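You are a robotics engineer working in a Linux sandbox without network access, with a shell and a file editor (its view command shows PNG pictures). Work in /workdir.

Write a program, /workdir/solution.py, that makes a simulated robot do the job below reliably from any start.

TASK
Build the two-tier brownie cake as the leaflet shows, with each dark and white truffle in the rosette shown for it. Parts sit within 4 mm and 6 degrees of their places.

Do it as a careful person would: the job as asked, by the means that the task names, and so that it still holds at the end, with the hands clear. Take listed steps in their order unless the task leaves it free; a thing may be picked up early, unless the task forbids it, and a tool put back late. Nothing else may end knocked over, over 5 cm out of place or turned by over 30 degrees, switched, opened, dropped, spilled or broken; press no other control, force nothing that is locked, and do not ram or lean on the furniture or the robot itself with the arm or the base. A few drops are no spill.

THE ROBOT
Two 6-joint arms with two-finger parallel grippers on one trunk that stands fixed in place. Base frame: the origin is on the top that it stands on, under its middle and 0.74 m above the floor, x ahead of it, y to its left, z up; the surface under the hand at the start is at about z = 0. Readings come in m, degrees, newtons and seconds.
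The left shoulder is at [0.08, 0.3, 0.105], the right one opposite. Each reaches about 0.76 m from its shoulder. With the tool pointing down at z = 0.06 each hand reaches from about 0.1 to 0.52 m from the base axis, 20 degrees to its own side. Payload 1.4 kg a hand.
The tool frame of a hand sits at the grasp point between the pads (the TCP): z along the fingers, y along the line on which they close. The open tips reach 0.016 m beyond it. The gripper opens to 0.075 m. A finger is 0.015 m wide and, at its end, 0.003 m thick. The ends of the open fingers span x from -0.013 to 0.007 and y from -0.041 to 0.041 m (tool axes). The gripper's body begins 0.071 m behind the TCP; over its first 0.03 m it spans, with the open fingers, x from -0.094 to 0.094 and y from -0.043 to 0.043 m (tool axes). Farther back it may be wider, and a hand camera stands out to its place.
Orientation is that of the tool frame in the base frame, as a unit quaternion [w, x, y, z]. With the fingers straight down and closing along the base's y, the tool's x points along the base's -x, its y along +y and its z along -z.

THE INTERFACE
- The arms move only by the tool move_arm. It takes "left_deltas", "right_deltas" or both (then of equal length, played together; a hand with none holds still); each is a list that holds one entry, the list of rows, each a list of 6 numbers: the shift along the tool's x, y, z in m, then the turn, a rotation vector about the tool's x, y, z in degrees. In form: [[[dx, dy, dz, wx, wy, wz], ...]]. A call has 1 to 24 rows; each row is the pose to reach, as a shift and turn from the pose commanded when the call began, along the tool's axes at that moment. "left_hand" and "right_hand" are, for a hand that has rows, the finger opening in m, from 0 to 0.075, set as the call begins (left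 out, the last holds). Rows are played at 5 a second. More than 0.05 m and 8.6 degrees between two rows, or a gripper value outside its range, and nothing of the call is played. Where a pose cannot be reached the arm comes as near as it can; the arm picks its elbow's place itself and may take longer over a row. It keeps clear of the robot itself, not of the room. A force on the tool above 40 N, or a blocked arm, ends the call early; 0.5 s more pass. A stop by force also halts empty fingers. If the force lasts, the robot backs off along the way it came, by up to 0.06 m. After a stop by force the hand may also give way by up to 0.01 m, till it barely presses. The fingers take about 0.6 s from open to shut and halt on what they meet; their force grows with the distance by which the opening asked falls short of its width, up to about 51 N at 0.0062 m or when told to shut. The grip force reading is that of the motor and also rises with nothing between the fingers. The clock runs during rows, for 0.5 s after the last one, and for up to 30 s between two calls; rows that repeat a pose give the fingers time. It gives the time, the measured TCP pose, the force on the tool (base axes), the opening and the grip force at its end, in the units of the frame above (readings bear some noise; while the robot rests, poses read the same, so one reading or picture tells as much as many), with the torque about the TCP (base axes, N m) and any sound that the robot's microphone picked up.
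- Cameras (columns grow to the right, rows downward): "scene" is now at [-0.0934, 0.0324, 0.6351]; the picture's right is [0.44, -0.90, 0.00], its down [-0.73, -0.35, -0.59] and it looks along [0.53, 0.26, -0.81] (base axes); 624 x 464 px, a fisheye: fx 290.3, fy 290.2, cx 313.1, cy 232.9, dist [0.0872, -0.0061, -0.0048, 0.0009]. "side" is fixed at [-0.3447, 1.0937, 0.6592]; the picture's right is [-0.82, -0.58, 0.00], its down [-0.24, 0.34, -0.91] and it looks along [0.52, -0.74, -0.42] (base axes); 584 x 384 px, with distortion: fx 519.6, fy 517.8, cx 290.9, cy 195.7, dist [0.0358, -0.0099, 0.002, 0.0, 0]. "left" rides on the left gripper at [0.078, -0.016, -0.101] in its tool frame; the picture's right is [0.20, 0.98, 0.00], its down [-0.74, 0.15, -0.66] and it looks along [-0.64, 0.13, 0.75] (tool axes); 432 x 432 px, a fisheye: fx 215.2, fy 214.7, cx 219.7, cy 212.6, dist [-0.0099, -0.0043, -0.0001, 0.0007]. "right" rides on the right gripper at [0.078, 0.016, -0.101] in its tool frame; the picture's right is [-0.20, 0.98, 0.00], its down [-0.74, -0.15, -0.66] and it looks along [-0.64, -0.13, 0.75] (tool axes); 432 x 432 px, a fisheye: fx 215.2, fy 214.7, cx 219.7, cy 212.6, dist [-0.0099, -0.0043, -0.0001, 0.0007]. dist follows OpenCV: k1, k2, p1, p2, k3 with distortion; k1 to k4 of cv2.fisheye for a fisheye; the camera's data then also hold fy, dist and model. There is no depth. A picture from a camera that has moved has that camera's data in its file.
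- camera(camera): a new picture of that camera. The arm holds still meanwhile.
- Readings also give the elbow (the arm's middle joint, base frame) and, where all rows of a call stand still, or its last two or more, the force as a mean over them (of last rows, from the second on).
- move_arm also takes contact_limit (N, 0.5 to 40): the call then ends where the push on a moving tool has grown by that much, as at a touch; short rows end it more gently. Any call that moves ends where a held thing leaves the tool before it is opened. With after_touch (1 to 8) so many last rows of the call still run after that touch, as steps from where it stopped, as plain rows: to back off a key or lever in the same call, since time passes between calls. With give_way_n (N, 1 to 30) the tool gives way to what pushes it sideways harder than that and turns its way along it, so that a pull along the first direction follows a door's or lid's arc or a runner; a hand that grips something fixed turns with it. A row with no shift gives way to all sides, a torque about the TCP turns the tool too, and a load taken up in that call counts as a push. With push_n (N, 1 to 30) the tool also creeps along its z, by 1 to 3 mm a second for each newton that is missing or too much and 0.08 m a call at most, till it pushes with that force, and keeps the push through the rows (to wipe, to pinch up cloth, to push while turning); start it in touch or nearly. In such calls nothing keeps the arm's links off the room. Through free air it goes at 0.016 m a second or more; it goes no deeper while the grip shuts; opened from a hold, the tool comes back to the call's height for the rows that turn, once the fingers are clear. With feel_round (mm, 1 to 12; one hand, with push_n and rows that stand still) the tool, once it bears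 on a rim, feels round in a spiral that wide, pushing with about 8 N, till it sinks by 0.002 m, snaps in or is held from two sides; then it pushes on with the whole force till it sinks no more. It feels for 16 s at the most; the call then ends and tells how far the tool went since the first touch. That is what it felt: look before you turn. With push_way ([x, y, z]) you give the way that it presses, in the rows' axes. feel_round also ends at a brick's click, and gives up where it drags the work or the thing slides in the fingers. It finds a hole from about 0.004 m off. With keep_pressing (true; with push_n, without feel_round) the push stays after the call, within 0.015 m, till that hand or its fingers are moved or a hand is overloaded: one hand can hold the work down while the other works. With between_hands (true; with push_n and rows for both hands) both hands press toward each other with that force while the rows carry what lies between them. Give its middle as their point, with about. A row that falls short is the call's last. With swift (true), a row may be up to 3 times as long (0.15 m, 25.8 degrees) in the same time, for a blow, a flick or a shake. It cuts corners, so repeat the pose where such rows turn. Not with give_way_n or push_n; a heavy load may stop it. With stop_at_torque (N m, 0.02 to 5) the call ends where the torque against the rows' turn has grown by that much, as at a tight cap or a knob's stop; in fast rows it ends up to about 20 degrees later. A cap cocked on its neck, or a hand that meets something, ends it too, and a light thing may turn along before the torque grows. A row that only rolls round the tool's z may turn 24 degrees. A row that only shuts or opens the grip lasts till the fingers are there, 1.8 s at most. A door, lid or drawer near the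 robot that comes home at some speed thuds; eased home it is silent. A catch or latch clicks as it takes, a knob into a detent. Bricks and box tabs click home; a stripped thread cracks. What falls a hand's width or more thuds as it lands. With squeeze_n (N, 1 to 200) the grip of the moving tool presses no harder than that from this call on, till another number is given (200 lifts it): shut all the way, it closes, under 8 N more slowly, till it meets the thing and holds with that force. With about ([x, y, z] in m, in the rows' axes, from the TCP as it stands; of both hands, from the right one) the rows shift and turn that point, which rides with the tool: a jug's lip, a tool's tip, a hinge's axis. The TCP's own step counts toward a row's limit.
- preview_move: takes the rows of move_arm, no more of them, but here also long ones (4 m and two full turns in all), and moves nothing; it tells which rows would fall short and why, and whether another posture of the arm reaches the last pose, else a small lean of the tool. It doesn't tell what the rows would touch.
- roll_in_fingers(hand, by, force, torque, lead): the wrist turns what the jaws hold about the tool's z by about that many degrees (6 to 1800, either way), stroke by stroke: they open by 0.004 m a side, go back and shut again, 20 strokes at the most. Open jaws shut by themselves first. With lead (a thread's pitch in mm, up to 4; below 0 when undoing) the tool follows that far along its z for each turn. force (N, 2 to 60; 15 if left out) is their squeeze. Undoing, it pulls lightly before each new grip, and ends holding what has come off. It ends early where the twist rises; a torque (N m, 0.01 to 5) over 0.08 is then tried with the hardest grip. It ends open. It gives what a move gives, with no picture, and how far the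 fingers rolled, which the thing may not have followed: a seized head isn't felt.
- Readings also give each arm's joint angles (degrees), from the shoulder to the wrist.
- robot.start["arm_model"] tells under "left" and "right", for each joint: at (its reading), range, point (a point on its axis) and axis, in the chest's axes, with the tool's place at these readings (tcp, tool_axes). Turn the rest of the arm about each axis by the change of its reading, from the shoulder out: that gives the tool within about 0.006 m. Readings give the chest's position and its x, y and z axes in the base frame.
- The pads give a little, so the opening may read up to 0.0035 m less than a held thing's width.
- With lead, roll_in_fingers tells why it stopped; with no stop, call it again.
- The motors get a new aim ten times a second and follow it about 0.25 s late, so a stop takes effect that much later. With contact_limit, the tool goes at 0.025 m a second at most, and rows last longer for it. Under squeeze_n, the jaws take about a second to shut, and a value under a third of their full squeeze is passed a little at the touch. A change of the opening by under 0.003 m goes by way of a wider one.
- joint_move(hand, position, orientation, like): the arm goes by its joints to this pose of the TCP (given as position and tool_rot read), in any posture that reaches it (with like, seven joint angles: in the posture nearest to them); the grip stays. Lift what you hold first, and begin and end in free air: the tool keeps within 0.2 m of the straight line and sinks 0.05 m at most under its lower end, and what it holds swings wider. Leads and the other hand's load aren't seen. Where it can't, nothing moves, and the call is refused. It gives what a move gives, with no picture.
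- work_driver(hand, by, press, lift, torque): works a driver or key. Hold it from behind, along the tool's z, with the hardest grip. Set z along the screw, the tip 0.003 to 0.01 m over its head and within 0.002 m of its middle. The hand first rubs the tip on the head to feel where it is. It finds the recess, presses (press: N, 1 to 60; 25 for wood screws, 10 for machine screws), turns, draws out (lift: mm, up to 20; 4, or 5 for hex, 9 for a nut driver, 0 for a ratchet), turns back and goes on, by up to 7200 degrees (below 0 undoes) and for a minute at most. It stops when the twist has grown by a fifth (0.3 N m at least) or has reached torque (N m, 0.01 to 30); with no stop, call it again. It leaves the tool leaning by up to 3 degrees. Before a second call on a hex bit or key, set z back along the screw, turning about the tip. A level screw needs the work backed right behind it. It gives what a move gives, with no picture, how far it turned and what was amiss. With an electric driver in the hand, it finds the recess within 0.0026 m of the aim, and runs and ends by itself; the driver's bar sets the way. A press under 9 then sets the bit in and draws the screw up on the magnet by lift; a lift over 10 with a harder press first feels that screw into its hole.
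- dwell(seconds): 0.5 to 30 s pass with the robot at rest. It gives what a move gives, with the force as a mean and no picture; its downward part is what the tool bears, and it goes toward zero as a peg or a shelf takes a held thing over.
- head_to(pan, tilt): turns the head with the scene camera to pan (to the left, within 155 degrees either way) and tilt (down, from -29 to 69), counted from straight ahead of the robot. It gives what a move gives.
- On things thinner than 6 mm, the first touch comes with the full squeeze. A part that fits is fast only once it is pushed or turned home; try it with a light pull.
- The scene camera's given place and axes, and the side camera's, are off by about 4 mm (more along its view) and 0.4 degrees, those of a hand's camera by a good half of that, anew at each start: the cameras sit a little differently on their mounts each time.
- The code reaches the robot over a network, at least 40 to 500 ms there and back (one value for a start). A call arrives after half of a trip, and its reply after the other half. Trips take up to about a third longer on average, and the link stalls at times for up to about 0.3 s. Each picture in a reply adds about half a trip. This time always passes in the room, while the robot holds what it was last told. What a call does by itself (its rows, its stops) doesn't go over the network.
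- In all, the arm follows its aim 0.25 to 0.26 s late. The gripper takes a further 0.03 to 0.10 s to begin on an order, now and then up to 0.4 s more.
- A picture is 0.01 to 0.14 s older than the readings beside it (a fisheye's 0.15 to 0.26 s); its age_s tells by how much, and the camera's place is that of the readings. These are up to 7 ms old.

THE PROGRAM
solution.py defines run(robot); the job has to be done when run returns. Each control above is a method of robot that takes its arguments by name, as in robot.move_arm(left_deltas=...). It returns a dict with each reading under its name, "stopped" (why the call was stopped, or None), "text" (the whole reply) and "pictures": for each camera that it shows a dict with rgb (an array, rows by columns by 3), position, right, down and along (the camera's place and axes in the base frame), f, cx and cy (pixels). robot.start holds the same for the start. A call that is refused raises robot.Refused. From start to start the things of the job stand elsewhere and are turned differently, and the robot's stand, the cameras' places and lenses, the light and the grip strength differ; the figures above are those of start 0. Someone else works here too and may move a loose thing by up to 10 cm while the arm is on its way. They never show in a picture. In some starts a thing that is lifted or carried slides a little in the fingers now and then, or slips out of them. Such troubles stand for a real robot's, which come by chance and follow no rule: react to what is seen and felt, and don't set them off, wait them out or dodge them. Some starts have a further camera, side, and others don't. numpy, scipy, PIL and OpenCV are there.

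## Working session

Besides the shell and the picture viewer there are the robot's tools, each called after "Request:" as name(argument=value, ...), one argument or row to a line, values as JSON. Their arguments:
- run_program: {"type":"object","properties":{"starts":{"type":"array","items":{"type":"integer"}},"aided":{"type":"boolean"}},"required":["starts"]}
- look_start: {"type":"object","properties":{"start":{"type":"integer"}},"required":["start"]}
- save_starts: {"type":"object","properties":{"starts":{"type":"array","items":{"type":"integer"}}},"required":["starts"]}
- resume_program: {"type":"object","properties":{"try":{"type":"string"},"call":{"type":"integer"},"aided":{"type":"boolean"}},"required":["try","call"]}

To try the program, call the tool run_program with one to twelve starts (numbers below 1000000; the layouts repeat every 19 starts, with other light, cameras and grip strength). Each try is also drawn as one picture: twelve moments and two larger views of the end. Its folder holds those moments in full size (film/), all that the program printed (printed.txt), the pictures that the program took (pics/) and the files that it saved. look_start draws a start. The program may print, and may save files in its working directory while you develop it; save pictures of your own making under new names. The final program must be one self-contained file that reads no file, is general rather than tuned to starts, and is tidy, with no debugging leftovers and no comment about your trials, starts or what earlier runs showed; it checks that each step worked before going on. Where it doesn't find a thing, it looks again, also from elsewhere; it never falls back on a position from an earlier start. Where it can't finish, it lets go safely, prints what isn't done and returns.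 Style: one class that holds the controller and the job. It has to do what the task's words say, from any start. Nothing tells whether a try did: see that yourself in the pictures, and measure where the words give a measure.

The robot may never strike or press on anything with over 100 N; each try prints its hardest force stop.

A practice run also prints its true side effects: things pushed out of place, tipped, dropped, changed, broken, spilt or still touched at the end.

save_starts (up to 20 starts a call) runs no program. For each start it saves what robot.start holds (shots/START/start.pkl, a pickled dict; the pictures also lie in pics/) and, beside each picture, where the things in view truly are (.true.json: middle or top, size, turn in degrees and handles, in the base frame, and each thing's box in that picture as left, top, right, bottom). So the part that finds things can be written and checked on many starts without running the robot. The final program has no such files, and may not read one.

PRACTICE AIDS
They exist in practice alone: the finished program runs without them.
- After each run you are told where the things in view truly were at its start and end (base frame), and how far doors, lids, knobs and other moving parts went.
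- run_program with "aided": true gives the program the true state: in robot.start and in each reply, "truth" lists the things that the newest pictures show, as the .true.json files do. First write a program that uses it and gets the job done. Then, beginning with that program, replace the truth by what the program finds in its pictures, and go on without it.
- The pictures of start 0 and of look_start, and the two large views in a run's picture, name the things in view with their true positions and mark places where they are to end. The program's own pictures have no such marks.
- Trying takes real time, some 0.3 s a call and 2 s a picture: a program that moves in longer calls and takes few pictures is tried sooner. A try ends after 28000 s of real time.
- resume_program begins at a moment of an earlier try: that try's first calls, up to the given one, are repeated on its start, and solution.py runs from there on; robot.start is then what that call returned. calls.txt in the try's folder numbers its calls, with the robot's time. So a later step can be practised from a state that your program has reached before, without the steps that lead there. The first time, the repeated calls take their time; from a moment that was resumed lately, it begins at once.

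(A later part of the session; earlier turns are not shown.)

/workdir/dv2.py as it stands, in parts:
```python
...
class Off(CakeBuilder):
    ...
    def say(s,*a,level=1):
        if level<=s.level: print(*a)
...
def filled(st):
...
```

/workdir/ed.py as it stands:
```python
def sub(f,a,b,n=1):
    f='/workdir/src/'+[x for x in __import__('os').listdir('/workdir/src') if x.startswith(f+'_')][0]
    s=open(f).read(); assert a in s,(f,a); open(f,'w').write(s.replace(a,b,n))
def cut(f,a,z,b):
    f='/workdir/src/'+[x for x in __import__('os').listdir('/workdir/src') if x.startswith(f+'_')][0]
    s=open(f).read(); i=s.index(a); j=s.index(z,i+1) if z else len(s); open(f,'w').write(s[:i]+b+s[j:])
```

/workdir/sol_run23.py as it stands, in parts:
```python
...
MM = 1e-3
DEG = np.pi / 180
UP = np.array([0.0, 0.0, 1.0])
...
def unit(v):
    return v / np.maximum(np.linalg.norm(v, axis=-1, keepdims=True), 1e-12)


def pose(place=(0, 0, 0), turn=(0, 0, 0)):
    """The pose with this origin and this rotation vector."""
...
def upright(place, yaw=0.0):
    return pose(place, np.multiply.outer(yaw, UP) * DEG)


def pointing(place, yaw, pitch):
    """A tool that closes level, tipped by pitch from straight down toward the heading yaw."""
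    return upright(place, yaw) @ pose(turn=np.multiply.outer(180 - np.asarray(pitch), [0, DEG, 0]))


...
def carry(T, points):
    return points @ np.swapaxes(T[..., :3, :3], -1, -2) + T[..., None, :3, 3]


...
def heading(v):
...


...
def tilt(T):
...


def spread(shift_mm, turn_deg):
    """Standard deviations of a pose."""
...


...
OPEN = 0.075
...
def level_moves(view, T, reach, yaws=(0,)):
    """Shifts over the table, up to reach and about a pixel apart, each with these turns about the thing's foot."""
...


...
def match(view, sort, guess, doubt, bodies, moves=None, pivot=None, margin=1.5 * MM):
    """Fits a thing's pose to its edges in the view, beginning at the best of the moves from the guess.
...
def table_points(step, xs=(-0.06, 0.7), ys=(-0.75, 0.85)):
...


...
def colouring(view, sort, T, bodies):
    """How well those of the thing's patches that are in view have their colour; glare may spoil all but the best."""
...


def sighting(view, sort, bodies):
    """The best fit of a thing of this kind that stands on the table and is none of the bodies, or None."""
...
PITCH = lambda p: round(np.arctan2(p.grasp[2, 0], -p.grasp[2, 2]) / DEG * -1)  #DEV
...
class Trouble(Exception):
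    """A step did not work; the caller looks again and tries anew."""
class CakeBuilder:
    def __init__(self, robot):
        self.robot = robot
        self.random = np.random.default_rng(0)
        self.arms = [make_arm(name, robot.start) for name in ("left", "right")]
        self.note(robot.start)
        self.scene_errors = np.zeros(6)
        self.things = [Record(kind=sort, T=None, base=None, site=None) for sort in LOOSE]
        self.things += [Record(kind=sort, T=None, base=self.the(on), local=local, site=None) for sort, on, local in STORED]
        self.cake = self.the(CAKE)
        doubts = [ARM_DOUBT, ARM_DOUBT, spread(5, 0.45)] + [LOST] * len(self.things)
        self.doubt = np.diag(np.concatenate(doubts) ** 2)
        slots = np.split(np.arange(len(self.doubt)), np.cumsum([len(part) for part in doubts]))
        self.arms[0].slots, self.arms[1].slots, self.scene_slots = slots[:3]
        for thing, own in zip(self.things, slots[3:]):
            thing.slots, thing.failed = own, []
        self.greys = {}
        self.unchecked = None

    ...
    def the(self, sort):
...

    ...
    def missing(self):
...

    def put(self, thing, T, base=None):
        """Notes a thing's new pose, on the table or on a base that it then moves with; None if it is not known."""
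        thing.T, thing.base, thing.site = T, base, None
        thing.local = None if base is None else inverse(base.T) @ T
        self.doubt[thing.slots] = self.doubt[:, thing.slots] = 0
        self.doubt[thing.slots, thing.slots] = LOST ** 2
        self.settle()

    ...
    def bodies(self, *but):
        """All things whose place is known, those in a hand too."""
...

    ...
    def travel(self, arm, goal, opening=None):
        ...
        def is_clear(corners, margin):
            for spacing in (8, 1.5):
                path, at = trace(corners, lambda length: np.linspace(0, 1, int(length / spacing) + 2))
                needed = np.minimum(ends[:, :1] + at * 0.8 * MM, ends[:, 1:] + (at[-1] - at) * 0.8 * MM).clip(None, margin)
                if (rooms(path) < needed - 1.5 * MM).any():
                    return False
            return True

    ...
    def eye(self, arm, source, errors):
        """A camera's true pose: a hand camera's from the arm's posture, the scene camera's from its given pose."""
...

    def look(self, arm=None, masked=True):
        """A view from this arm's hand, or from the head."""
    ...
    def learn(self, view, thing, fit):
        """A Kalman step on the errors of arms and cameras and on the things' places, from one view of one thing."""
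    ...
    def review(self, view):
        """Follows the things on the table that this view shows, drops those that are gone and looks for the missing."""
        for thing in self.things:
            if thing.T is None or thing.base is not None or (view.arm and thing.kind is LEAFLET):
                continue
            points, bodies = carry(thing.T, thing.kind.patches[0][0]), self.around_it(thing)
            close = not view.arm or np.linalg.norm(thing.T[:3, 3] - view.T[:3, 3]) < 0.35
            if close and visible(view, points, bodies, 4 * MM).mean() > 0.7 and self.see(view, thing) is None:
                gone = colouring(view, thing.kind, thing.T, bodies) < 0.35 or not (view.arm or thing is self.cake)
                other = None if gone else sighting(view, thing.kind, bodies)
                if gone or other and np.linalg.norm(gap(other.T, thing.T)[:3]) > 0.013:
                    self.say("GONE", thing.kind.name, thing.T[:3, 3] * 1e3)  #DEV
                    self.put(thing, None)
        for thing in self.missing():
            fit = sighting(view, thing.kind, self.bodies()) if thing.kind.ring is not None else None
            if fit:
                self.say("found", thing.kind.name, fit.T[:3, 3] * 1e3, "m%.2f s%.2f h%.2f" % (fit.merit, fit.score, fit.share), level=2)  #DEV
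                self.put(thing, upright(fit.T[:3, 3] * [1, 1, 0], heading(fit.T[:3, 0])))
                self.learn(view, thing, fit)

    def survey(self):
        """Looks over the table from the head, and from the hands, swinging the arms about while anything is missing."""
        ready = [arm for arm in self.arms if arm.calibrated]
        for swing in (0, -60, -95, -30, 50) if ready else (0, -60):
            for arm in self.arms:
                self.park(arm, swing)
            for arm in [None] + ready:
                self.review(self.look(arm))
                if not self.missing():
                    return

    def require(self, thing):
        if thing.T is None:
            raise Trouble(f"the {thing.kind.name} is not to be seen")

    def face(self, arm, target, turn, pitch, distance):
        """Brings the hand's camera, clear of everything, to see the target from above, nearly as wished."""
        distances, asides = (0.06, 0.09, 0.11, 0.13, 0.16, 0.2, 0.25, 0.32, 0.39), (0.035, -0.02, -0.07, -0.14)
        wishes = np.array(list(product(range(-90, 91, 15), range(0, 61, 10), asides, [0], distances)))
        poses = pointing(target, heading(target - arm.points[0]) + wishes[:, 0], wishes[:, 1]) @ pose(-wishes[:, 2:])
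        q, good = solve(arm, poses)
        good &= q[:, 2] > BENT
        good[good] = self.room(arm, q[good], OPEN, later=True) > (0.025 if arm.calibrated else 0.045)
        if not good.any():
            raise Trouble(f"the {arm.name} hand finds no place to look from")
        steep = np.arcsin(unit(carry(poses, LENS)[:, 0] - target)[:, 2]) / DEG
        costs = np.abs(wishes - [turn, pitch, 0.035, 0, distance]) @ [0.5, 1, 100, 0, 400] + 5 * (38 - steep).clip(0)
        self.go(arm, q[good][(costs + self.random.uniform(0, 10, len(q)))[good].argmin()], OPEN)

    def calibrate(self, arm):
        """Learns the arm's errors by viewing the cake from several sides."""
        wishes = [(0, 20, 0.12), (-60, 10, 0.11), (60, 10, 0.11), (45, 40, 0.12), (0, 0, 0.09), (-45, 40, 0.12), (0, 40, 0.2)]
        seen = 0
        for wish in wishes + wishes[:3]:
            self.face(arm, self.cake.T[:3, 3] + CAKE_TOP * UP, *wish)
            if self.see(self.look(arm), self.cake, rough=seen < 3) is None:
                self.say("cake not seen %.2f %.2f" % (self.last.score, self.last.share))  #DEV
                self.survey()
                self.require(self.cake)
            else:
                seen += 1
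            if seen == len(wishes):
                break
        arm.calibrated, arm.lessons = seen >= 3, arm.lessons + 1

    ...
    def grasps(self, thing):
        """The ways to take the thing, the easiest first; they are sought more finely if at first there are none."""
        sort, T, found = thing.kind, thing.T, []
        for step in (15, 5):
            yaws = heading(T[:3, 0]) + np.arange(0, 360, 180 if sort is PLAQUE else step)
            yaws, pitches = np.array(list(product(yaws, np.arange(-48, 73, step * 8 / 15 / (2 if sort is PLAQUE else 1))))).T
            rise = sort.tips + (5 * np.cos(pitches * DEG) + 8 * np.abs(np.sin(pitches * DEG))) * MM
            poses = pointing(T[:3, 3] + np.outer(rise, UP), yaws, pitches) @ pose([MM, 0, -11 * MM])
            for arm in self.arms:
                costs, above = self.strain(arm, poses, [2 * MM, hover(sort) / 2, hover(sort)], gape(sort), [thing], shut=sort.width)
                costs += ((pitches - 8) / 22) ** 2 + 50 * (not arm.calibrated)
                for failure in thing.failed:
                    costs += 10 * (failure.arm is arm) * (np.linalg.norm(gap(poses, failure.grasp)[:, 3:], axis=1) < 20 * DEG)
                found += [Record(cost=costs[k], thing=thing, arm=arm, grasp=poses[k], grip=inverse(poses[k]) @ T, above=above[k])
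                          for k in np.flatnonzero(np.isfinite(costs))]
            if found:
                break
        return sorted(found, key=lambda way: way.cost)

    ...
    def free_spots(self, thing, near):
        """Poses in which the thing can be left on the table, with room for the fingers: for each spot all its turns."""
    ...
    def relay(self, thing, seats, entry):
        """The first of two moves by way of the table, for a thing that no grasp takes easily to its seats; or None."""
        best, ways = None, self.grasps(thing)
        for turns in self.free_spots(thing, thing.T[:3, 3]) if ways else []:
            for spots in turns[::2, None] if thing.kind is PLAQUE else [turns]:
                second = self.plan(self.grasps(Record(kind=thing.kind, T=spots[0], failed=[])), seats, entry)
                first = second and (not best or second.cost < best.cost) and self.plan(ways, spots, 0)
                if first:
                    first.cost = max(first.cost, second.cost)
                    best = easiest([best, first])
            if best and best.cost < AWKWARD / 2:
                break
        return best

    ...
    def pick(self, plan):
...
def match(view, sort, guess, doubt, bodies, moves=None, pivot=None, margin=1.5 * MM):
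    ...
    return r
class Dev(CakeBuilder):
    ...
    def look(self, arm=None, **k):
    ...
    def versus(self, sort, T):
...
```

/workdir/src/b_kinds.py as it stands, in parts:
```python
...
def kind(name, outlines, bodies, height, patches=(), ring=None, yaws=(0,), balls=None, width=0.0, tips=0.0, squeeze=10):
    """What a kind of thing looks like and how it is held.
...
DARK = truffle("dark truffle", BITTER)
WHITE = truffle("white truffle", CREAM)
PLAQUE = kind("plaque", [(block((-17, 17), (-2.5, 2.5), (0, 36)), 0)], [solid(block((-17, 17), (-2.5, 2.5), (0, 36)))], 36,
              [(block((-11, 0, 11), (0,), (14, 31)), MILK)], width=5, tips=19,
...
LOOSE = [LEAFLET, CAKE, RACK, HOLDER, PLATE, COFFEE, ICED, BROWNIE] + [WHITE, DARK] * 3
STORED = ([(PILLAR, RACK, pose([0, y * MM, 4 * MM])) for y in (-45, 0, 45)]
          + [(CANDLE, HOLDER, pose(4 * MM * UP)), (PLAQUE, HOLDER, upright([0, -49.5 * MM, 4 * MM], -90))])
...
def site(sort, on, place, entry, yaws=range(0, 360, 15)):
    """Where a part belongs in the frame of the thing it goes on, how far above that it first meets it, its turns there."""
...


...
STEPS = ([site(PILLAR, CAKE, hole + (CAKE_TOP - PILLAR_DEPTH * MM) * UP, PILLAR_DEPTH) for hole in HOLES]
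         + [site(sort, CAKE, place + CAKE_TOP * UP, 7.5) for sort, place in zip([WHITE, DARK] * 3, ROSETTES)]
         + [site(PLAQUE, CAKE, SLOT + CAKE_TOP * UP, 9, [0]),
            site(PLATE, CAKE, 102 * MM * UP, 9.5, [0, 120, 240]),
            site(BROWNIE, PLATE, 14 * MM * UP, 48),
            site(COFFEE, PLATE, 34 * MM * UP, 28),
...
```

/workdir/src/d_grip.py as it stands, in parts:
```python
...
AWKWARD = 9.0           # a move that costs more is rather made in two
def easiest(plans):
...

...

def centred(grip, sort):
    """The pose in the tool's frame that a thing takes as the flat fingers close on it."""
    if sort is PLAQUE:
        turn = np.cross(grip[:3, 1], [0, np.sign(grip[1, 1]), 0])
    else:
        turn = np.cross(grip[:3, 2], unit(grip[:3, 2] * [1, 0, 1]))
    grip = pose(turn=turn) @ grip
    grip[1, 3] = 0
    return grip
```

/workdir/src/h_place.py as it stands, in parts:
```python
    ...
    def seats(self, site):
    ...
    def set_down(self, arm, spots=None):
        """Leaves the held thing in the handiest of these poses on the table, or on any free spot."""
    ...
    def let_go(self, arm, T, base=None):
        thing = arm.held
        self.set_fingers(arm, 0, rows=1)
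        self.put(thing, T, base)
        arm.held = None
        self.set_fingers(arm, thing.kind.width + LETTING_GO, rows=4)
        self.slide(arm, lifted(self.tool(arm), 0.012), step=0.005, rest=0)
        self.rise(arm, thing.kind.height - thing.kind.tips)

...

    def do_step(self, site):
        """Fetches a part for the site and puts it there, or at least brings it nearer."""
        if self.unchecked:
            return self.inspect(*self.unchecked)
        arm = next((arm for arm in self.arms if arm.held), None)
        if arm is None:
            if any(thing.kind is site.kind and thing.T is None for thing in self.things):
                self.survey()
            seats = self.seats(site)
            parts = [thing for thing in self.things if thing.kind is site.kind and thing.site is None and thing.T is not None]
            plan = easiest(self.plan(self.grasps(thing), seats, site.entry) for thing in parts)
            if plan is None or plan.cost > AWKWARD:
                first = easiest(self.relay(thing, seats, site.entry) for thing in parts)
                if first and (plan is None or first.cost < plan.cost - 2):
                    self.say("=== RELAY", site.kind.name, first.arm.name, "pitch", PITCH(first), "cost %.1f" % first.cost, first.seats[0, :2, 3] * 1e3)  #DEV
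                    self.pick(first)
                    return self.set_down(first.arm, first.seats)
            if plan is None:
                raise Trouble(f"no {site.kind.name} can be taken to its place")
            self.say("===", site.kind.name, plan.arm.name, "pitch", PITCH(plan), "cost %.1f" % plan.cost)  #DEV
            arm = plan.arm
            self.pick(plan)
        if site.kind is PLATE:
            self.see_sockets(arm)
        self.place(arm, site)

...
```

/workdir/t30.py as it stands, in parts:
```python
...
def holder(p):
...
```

```bash
cd /workdir && cat > p1.py <<'E'
from ed import *
sub('b','''PLAQUE = kind("plaque"''','''# How a truffle may lie about its middle after a fall: upright, upside down, or on its side.
WAIST = 11.5 * MM * UP
RESTS = np.concatenate([pose(turn=[(0, 0, 0), (0, np.pi, 0)]),
                        upright([0, 0, 0], np.arange(0.0, 360, 30)) @ pose(turn=[0, np.pi / 2, 0])]) @ pose(-WAIST)
PLAQUE = kind("plaque"''')
sub('e','''        self.things = [Record(kind=sort, T=None, base=None, site=None) for sort in LOOSE]
        self.things += [Record(kind=sort, T=None, base=self.the(on), local=local, site=None) for sort, on, local in STORED]
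''','''        self.things = [Record(kind=sort, base=None) for sort in LOOSE]
        self.things += [Record(kind=sort, base=self.the(on), local=local, home=(self.the(on), local)) for sort, on, local in STORED]
''')
sub('e','''            thing.slots, thing.failed = own, []
''','''            vars(thing).update(slots=own, T=None, last=None, site=None, failed=[], fallen=False)
''')
sub('e','''        thing.T, thing.base, thing.site = T, base, None
''','''        thing.last = thing.last if thing.T is None else thing.T[:3, 3]
        thing.T, thing.base, thing.site = T, base, None
''')
cut('f','        for thing in self.missing():\n            fit = sighting','    def survey(','''        for thing in self.missing():
            if thing.kind.ring is None:
                self.see_at_home(view, thing)
            elif fit := sighting(view, thing.kind, self.bodies()):
                self.say("found", thing.kind.name, fit.T[:3, 3] * 1e3, "m%.2f s%.2f h%.2f" % (fit.merit, fit.score, fit.share), level=2)  #DEV
                self.put(thing, upright(fit.T[:3, 3] * [1, 1, 0], heading(fit.T[:3, 0])))
                self.learn(view, thing, fit)

    def see_at_home(self, view, thing):
        """Finds a lost part again if this view shows, from nearby, that it has dropped back into its rack or holder."""
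        store, local = thing.home
        if store.T is not None and np.linalg.norm(store.T[:3, 3] - view.T[:3, 3]) < 0.35:
            T = store.T @ local
            fit = match(view, thing.kind, T, spread([2, 2, 1.5], 2), self.bodies(), level_moves(view, T, 0.006))
            self.say("home", thing.kind.name, "s%.2f h%.2f c%.2f" % (fit.score, fit.share, colouring(view, thing.kind, fit.T, self.bodies())))  #DEV
            if fit.score > 0.65 and fit.share > 0.35 and colouring(view, thing.kind, fit.T, self.bodies()) > 0.25:
                self.put(thing, T, store)

''')
sub('f','''    def require(self, thing):''','''    def search(self, thing):
        """Looks closely for a missing thing: where it was last, then all over the table."""
        places = table_points(0.2, (0.16, 0.6), (-0.45, 0.76))
        for place in places if thing.last is None else [thing.last, *places]:
            arm = self.nearer(place)
            if thing.T is None and self.face(arm, place, 0, 20, 0.13):
                self.review(self.look(arm))
        self.require(thing)

    def nearer(self, place):
        """The arm that has this place at the handier distance."""
        return min(self.arms, key=lambda arm: abs(np.linalg.norm(place - arm.points[0]) - 0.36))

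    def require(self, thing):''')
sub('f','''    def face(self, arm, target, turn, pitch, distance):
        """Brings the hand's camera, clear of everything, to see the target from above, nearly as wished."""''','''    def face(self, arm, target, turn, pitch, distance, steepness=38):
        """Brings the hand's camera, clear of everything, to see the target nearly as wished; tells whether it could."""''')
sub('f','''            raise Trouble(f"the {arm.name} hand finds no place to look from")
''','''            return False
''')
sub('f','5 * (38 - steep).clip(0)','5 * (steepness - steep).clip(0)')
sub('f','''[good].argmin()], OPEN)
''','''[good].argmin()], OPEN)
        return True
''')
sub('f','steepness=38','slope=38'); sub('f','(steepness - steep)','(slope - steep)')
sub('f','''    def calibrate(self''','''    def see_rest(self, thing):
        """Which of its rests a fallen truffle has taken; that only shows from low down and from two sides."""
        arm, scores = self.nearer(thing.T[:3, 3]), 0.08 * np.eye(len(RESTS))[0]
        for turn in (-45, 45):
            self.face(arm, carry(thing.T, WAIST[None])[0], turn, 50, 0.06, slope=15)
            view, middle = self.look(arm), pose(carry(thing.T, WAIST[None])[0])
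            fits = [match(view, thing.kind, T, spread([4, 4, 1], [0.6, 0.6, 8]), self.bodies(thing), level_moves(view, T, 0.012), middle)
                    for T in middle @ RESTS]
            scores += [fit.score * fit.share for fit in fits]
            self.say("rest", np.array([fit.score * 100 for fit in fits]).round(), "h%.2f" % fits[0].share, "elev %.0f" % (np.arcsin(unit(view.T[:3, 3] - middle[:3, 3])[2]) / DEG), self.versus(thing.kind, thing.T))  #DEV
        rest = scores.argmax()
        if fits[rest].score < 0.5:
            self.put(thing, None)
            raise Trouble(f"the {thing.kind.name} is not where it was")
        middle = carry(fits[rest].T, WAIST[None])[0] * [1, 1, 0] + WAIST
        self.put(thing, pose(middle) @ RESTS[rest if rest > 1 else 0])
        return rest

    def calibrate(self''')
sub('g','''            yaws = heading(T[:3, 0]) + np.arange(0, 360, 180 if sort is PLAQUE else step)
            yaws, pitches = np.array(list(product(yaws, np.arange(-48, 73, step * 8 / 15 / (2 if sort is PLAQUE else 1))))).T
''','''            steps = (180, step * 4 / 15) if sort is PLAQUE or tilt(T) > 45 else (step, step * 8 / 15)
            yaws, pitches = np.array(list(product(np.arange(0, 360, steps[0]), np.arange(-48, 73, steps[1])))).T
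''')
sub('g','''            poses = pointing(T[:3, 3] + np.outer(rise, UP), yaws, pitches) @ pose([MM, 0, -11 * MM])
''','''            poses = T @ pointing(np.outer(rise, UP), yaws, pitches) @ pose([MM, 0, -11 * MM])
            pitches = np.arctan2(-poses[:, 2, 0], -poses[:, 2, 2]) / DEG
''')
sub('h','''    def do_step(self, site):''','''    def turn_over(self, thing):
        """Lays an upside-down truffle on its side, from where one more move can set it upright."""
        ways = self.grasps(thing)
        plan = easiest(self.plan(ways, turns @ pose(WAIST) @ RESTS[2], 0) for turns in self.free_spots(thing, thing.T[:3, 3])[:6])
        if plan is None:
            raise Trouble(f"the {thing.kind.name} cannot be turned over")
        self.say("=== TURN", plan.arm.name, "pitch", PITCH(plan), "cost %.1f" % plan.cost)  #DEV
        self.pick(plan)
        self.set_down(plan.arm, plan.seats)

    def parts_for(self, site):
        """The parts that may go to the site, as far as they can be found."""
        parts = [thing for thing in self.things if thing.kind is site.kind and thing.site is None]
        if any(thing.T is None for thing in parts):
            self.survey()
        if all(thing.T is None for thing in parts):
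            self.search(parts[0])
        for thing in parts:
            if thing.fallen and thing.T is not None and self.see_rest(thing) == 1:
                self.turn_over(thing)
                self.see_rest(thing)
            thing.fallen &= thing.T is None
        return [thing for thing in parts if thing.T is not None]

    def do_step(self, site):''')
cut('h','            if any(thing.kind is site.kind and thing.T is None','            plan = easiest(self.plan(self.grasps','''            parts, seats = self.parts_for(site), self.seats(site)
''')
sub('h','''                arm.held = None
            if not arm.held and''','''                arm.held.fallen, arm.held = arm.held.kind in (WHITE, DARK), None
            if not arm.held and''')
E
python p1.py && python --version && cat > t62.py <<'E'
from dv2 import *
np.set_printoptions(linewidth=220,suppress=True,precision=1)
print(np.arctan2(-pointing([0,0,0],30.,24.)[2,0],-pointing([0,0,0],30.,24.)[2,2])/DEG)
b=filled(3); site=STEPS[3]; t=b.the(WHITE)
for a in b.arms: a.calibrated=True
for p in ([.43,-.2,0],[.2,-.1,0],[.52,.05,0]):
  o=''
  for r in range(2,14):
    t.T=pose(p+WAIST)@RESTS[r]; q=b.plan(b.grasps(t),b.seats(site),site.entry); o+=' %s%d/%.0f'%(q.arm.name[0],PITCH(q),q.cost) if q else ' NONE'
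    if not q or q.cost>AWKWARD: q=b.relay(t,b.seats(site),site.entry); o+='(%s)'%(q and '%.0f'%q.cost)
  t.T=pose(p); w=b.grasps(t); q=easiest(b.plan(w,turns@pose(WAIST)@RESTS[2],0) for turns in b.free_spots(t,t.T[:3,3])[:6])
  print(p,o,'turn',q and (PITCH(q),q.cost),flush=True)
E
python t62.py
```

```text
Python 3.13.15
24.00000000000001
[0.43, -0.2, 0]  NONE(None) NONE(None) NONE(None) NONE(None) NONE(None) NONE(None) NONE(None) r42/22(20) NONE(None) r42/14(24) NONE(None) NONE(None) turn None
[0.2, -0.1, 0]  NONE(None) NONE(None) NONE(None) l42/12(12) r-26/8 NONE(None) NONE(None) NONE(None) NONE(None) NONE(None) NONE(None) NONE(None) turn None
[0.52, 0.05, 0]  NONE(None) NONE(None) NONE(None) NONE(None) NONE(None) NONE(None) NONE(None) NONE(None) NONE(None) r50/16(13) NONE(None) NONE(None) turn None
```

```bash
cd /workdir && cat > p1.py <<'E'
from ed import *
cut('f','    def see_rest(self','    def calibrate(self','''    def see_rest(self, thing):
        """Finds how a fallen truffle lies, which only shows from low down and from two sides.

        One that is upside down is taken for an upright one that still counts as fallen.
        """
        arm, scores = self.nearer(thing.T[:3, 3]), 0.08 * np.eye(len(RESTS))[0]
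        middle = waist(thing.T)
        for turn in (-45, 45):
            self.face(arm, middle[:3, 3], turn, 50, 0.06, slope=15)
            view, doubt = self.look(arm), spread([4, 4, 1], [0.6, 0.6, 8])
            fits = [match(view, thing.kind, T, doubt, self.bodies(thing), level_moves(view, T, 0.015), middle) for T in middle @ RESTS]
            scores += [fit.score * fit.share for fit in fits]
            self.say("rest", np.array([fit.score * 100 for fit in fits]).round(), "h%.2f" % fits[0].share, "elev %.0f" % (np.arcsin(unit(view.T[:3, 3] - middle[:3, 3])[2]) / DEG), self.versus(thing.kind, thing.T))  #DEV
        rest = scores.argmax()
        if scores[rest] < 1:
            self.put(thing, None)
            raise Trouble(f"the {thing.kind.name} is not where it was")
        facing = upright(-WAIST, heading(middle[:3, 3] - arm.points[0]))
        self.put(thing, waist(fits[rest].T) @ (RESTS[rest] if rest > 1 else facing))
        thing.fallen = rest > 0

''')
sub('d','''def centred(grip''','''def waist(T):
    """Where the middle of a truffle comes to rest, however it lies."""
    return pose(carry(T, WAIST[None])[0] * [1, 1, 0] + WAIST)


def centred(grip''')
sub('g','sort is PLAQUE or tilt(T) > 45','sort is PLAQUE or thing.fallen')
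sub('g','T=spots[0], failed=[])','T=spots[0], failed=[], fallen=False)')
cut('h','    def turn_over(self','    def do_step(','''    def turn_over(self, thing):
        """Tips a fallen truffle so far that, let go, it drops on its base or, from upside down, on its side."""
        tipped = pose(1.37 * WAIST, [0, (30 if tilt(thing.T) > 45 else 60) * DEG, 0]) @ pose(-WAIST)
        ways = self.grasps(thing)
        plan = easiest(self.plan(ways, turns @ tipped, 0) for turns in self.free_spots(thing, thing.T[:3, 3])[:6])
        if plan is None:
            raise Trouble(f"the {thing.kind.name} cannot be turned over")
        self.say("=== TURN", plan.arm.name, "pitch", PITCH(plan), "cost %.1f" % plan.cost)  #DEV
        self.pick(plan)
        self.set_down(plan.arm, plan.seats)

    def parts_for(self, site):
        """The parts that may go to the site, as far as they can be found, and stood up again if they fell."""
        parts = [thing for thing in self.things if thing.kind is site.kind and thing.site is None]
        if any(thing.T is None for thing in parts):
            self.survey()
        if all(thing.T is None for thing in parts):
            self.search(parts[0])
        parts = [thing for thing in parts if thing.T is not None]
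        sound = [thing for thing in parts if not thing.fallen]
        if sound:
            return sound
        for _ in range(4):
            self.see_rest(parts[0])
            if not parts[0].fallen:
                return parts[:1]
            self.turn_over(parts[0])
        raise Trouble(f"the {site.kind.name} does not stay upright")

''')
E
python p1.py && cat > t62.py <<'E'
from dv2 import *
np.set_printoptions(linewidth=220,suppress=True,precision=1)
b=filled(3); site=STEPS[3]; t=b.the(WHITE); t.fallen=True
b.pick=lambda p:print(' %s%d/%.0f'%(p.arm.name[0],PITCH(p),p.cost),end=''); b.set_down=lambda *a:None; b.level=0
for p in ([.45,-.2,0],[.2,-.06,0],[.53,.15,0],[.22,-.3,0]):
  for r in range(1,14):
    t.T=pose(p+WAIST)@(RESTS[r] if r>1 else upright(-WAIST,heading(p-b.nearer(np.array(p)).points[0])))
    try: b.turn_over(t)
    except Trouble: print(' NONE%d'%len(b.grasps(t)),end='')
  print(flush=True)
E
python t62.py
```

```text
 NONE0 NONE0 NONE0 NONE0 NONE0 NONE0 NONE0 NONE0 NONE0 NONE0 r42/10 NONE0 NONE0
 r-16/3 NONE0 NONE0 NONE0 l42/7 r-18/4 r-18/5 r-18/6 l-18/5 NONE0 r42/7 r42/8 r-18/5
 l40/5 NONE0 NONE0 NONE0 l-18/8 NONE0 l42/7 NONE0 NONE0 NONE0 NONE0 NONE0 NONE0
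 NONE9 r-18/3 r-18/4 r-18/4 r-18/4 r-18/7 NONE0 NONE0 NONE0 r-18/7 r-18/4 r-18/4 r-18/4
```

```bash
cd /workdir && cat > p1.py <<'E'
from ed import *
sub('g','''            poses = T @ pointing(np.outer(rise, UP), yaws, pitches) @ pose([MM, 0, -11 * MM])
            pitches = np.arctan2(-poses[:, 2, 0], -poses[:, 2, 2]) / DEG
''','''            poses = pointing(foot + np.outer(rise, UP), heading(T[:3, 1]) - 90 + yaws, pitches) @ pose([MM, 0, -11 * MM])
''')
sub('g','''        for step in (15, 5):
''','''        foot = waist(T)[:3, 3] - WAIST - 4 * MM * UP if thing.fallen else T[:3, 3]
        for step in (15, 5):
''')
E
python p1.py && sed -i 's/for p in (.*/for p in ([.5,-.12,0],[.2,-.06,0],[.53,.15,0],[.22,-.3,0],[.33,-.15,0]):/' t62.py && python t62.py
```

```text
 r20/4 NONE11 NONE11 NONE10 l52/13 r-16/8 r20/6 r20/4 r20/4 r20/5 r20/7 NONE16 NONE6
 r-16/4 l16/12 l-8/7 l16/8 l44/5 r-20/4 r-20/5 r20/4 r20/4 r20/3 r20/4 r20/4 r-12/4
 l40/6 NONE4 NONE3 NONE3 l-16/7 NONE0 l40/6 l16/8 l20/9 l-12/9 NONE15 NONE0 NONE10
 NONE8 r-16/3 r-16/3 r-16/3 r-16/4 r20/5 r20/5 NONE8 NONE10 r20/5 r-16/4 r-16/3 r-16/3
 r20/3 r-12/4 r-12/5 r-8/8 r-12/6 r20/5 r20/4 r20/4 r20/3 r20/4 r20/4 r-16/4 r-16/4
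```

```bash
cd /workdir && ls && wc -l src/*.py && cat mk.sh && cat x7.py && cat dev_base.py
```

```text
F.pkl
O.pkl
an1.py
an2.py
an3.py
an4.py
base.py
cam.py
chk.py
dev_base.py
dev_fix.py
dev_truth.py
dv.py
dv2.py
e1.py
e2.py
e3.py
ed.py
f1.py
f2.py
f3.py
fake.py
kin.py
kin_body.py
mk.sh
o1.txt
o2.txt
p1.py
p2.py
pics
runs
sd
shots
sol_run23.py
solution.py
src
src_v1
src_v2
src_v3
src_v4
src_v5
start0
t1.py
t10.py
t11.py
t12.py
t13.py
t14.py
t15.py
t16.py
t17.py
t18.py
t19.py
t2.py
t20.py
t21.py
t22.py
t23.py
t24.py
t25.py
t26.py
t27.py
t28.py
t29.py
t3.py
t30.py
t31.py
t32.py
t33.py
t34.py
t35.py
t36.py
t37.py
t38.py
t39.py
t4.py
t40.py
t41.py
t42.py
t43.py
t44.py
t45.py
t46.py
t47.py
t48.py
t49.py
t5.py
t50.py
t51.py
t52.py
t53.py
t54.py
t55.py
t56.py
t57.py
t58.py
t59.py
t6.py
t60.py
t61.py
t62.py
t7.py
t8.py
t9.py
tl.py
v
vis0.py
vm.py
x1.py
x2.py
x3.py
x4.py
x5.py
x6.py
x7.py
  309 src/a_geom.py
  119 src/b_kinds.py
  271 src/c_vision.py
   39 src/d_grip.py
  277 src/e_motion.py
  211 src/f_look.py
  190 src/g_handle.py
  226 src/h_place.py
 1642 total
#!/bin/bash
cd /workdir; cat src/[a-z]_*.py "$@" > solution.py; python -c "import ast;ast.parse(open('/workdir/solution.py').read())"
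class Drop(Dev):
    def rise(self, arm, height):
        if arm.held and self.dropping:
            super().rise(arm, 0.012); w = arm.width; arm.held = None
            self.set_fingers(arm, w + 0.005); super().rise(arm, 0.05); self.look(arm)
        else: super().rise(arm, height)
    def build(self):
        self.dropping = True
        self.call("head_to", pan=0, tilt=54); self.recover()
        for arm in self.arms: self.calibrate(arm)
        self.survey()
        for t in [t for t in self.things if t.kind.width and t.kind not in (COFFEE, BROWNIE)]:
            try:
                if t.T is None: continue
                w = self.grasps(t); T, base = t.T, t.base
                self.say('===', t.kind.name)
                if w: self.pick(w[0]); self.put(t, T, base)
            except Trouble as e: self.say('TROUBLE', e); self.recover()
        for arm in self.arms: self.park(arm)
        self.look()
_Dev = Dev; Dev = Drop


# ================================================================== DEV
import pickle, time, traceback
np.set_printoptions(linewidth=200, suppress=True, precision=1)
NAMES = {'glazed brownie cake': CAKE, 'cake pillar': PILLAR, 'tier plate': PLATE, 'brownie layer': BROWNIE, 'coffee sponge layer': COFFEE,
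         'iced top layer': ICED, 'pink candle': CANDLE, 'chocolate plaque': PLAQUE, 'dark truffle': DARK, 'white truffle': WHITE}
LOG = []; SAID = []
_match = match
def match(view, sort, guess, doubt, bodies, moves=None, pivot=None, margin=1.5 * MM):
    r = _match(view, sort, guess, doubt, bodies, moves, pivot, margin)
    LOG.append(('match', dict(views=[(view.id, view.T.copy(), view.bodies)], kind=sort.name, guess=guess, doubt=doubt, bodies=[(b.planes.astype('f4'), b.middle, b.radius) for b in bodies if np.linalg.norm(b.middle - guess[:3, 3]) < .15 + b.radius],
                              reach=moves is not None, pivot=pivot, margin=margin, T=r.T.copy(), score=r.score, share=r.share)))
    return r
class Dev(CakeBuilder):
    calls = 0; clock = 0; truth = []
    def call(self, control, **k):
        self.calls += 1; r = super().call(control, **k); self.clock = r.get('time_s', self.clock)
        if 'truth' in r: self.truth = r['truth']
        if r.get('stopped') or 'thud' in r['text'] or 'click' in r['text']: self.say('NOTE', r.get('stopped'), [l for l in r['text'].split('\n') if 'thud' in l or 'click' in l])
        LOG.append(('call', dict(n=self.calls, control=control, args=k, reply={a: b for a, b in r.items() if a not in ('pictures', 'text')},
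                                 arms=[dict(q=a.q.copy(), aim=a.aim.copy(), tool=self.tool(a), errors=a.errors.copy(), grip=a.grip, held=a.held and a.held.kind.name) for a in self.arms])))
        return r
    def look(self, arm=None, **k):
        v = super().look(arm, **k); v.id = self.calls
        LOG.append(('view', dict(id=v.id, rgb=v.rgb, blind=np.packbits(v.blind), T=v.T.copy(), focus=v.focus, centre=v.centre, bend=v.bend, arm=arm and arm.name, source=v.source,
                                 tool=getattr(v, 'tool', None), width=arm and arm.width, truth=self.truth, mount=arm and arm.mount, grey=self.greys[arm.name if arm else 'scene'],
                                 things=[(t.kind.name, t.T, None if t.base is None else t.base.kind.name, getattr(t, 'local', None), t.site is not None) for t in self.things])))
        return v
    def say(self, *a, level=1):
        SAID.append('%d[%d %.0fs] ' % (level, self.calls, self.clock) + ' '.join(map(str, a)))
    def tell(self, what, thing, T):
        f = getattr(self, 'last', None)
        if f: self.say(what, thing.kind.name, None if T is None or thing.T is None else gap(T, thing.T) * ([1e3] * 3 + [57] * 3), 's%.2f h%.2f chi %.0f%s' % (f.score, f.share, getattr(f, 'surprise', -1), ' MOVED' * getattr(f, 'moved', 0)), level=2 if T is not None else 1)
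    def versus(self, sort, T):
        c = T[:3, 3] + T[:3, 2] * sort.height / 2; C = [t for t in self.truth if NAMES.get(t['name']) is sort]
        if not C: return ''
        t = min(C, key=lambda t: np.linalg.norm(c - t['centre'])); return 'TRUE %s tilt %s yaw %s' % (((t['centre'] - c) * 1e3).round(0), t['tilt'], t['yaw'])
def run(robot):
    b = Dev(robot); t = time.process_time()
    try: b.build()
    except Exception: b.say('CRASH', traceback.format_exc()[-1200:])
    b.say('cpu', round(time.process_time() - t)); pickle.dump(LOG, open('log.pkl', 'wb')); open('said.txt', 'w').write('\n'.join(SAID) + '\n')
    print(SAID[-1], 'troubles', sum('TROUBLE' in s for s in SAID), 'crash' * any('CRASH' in s for s in SAID))
```

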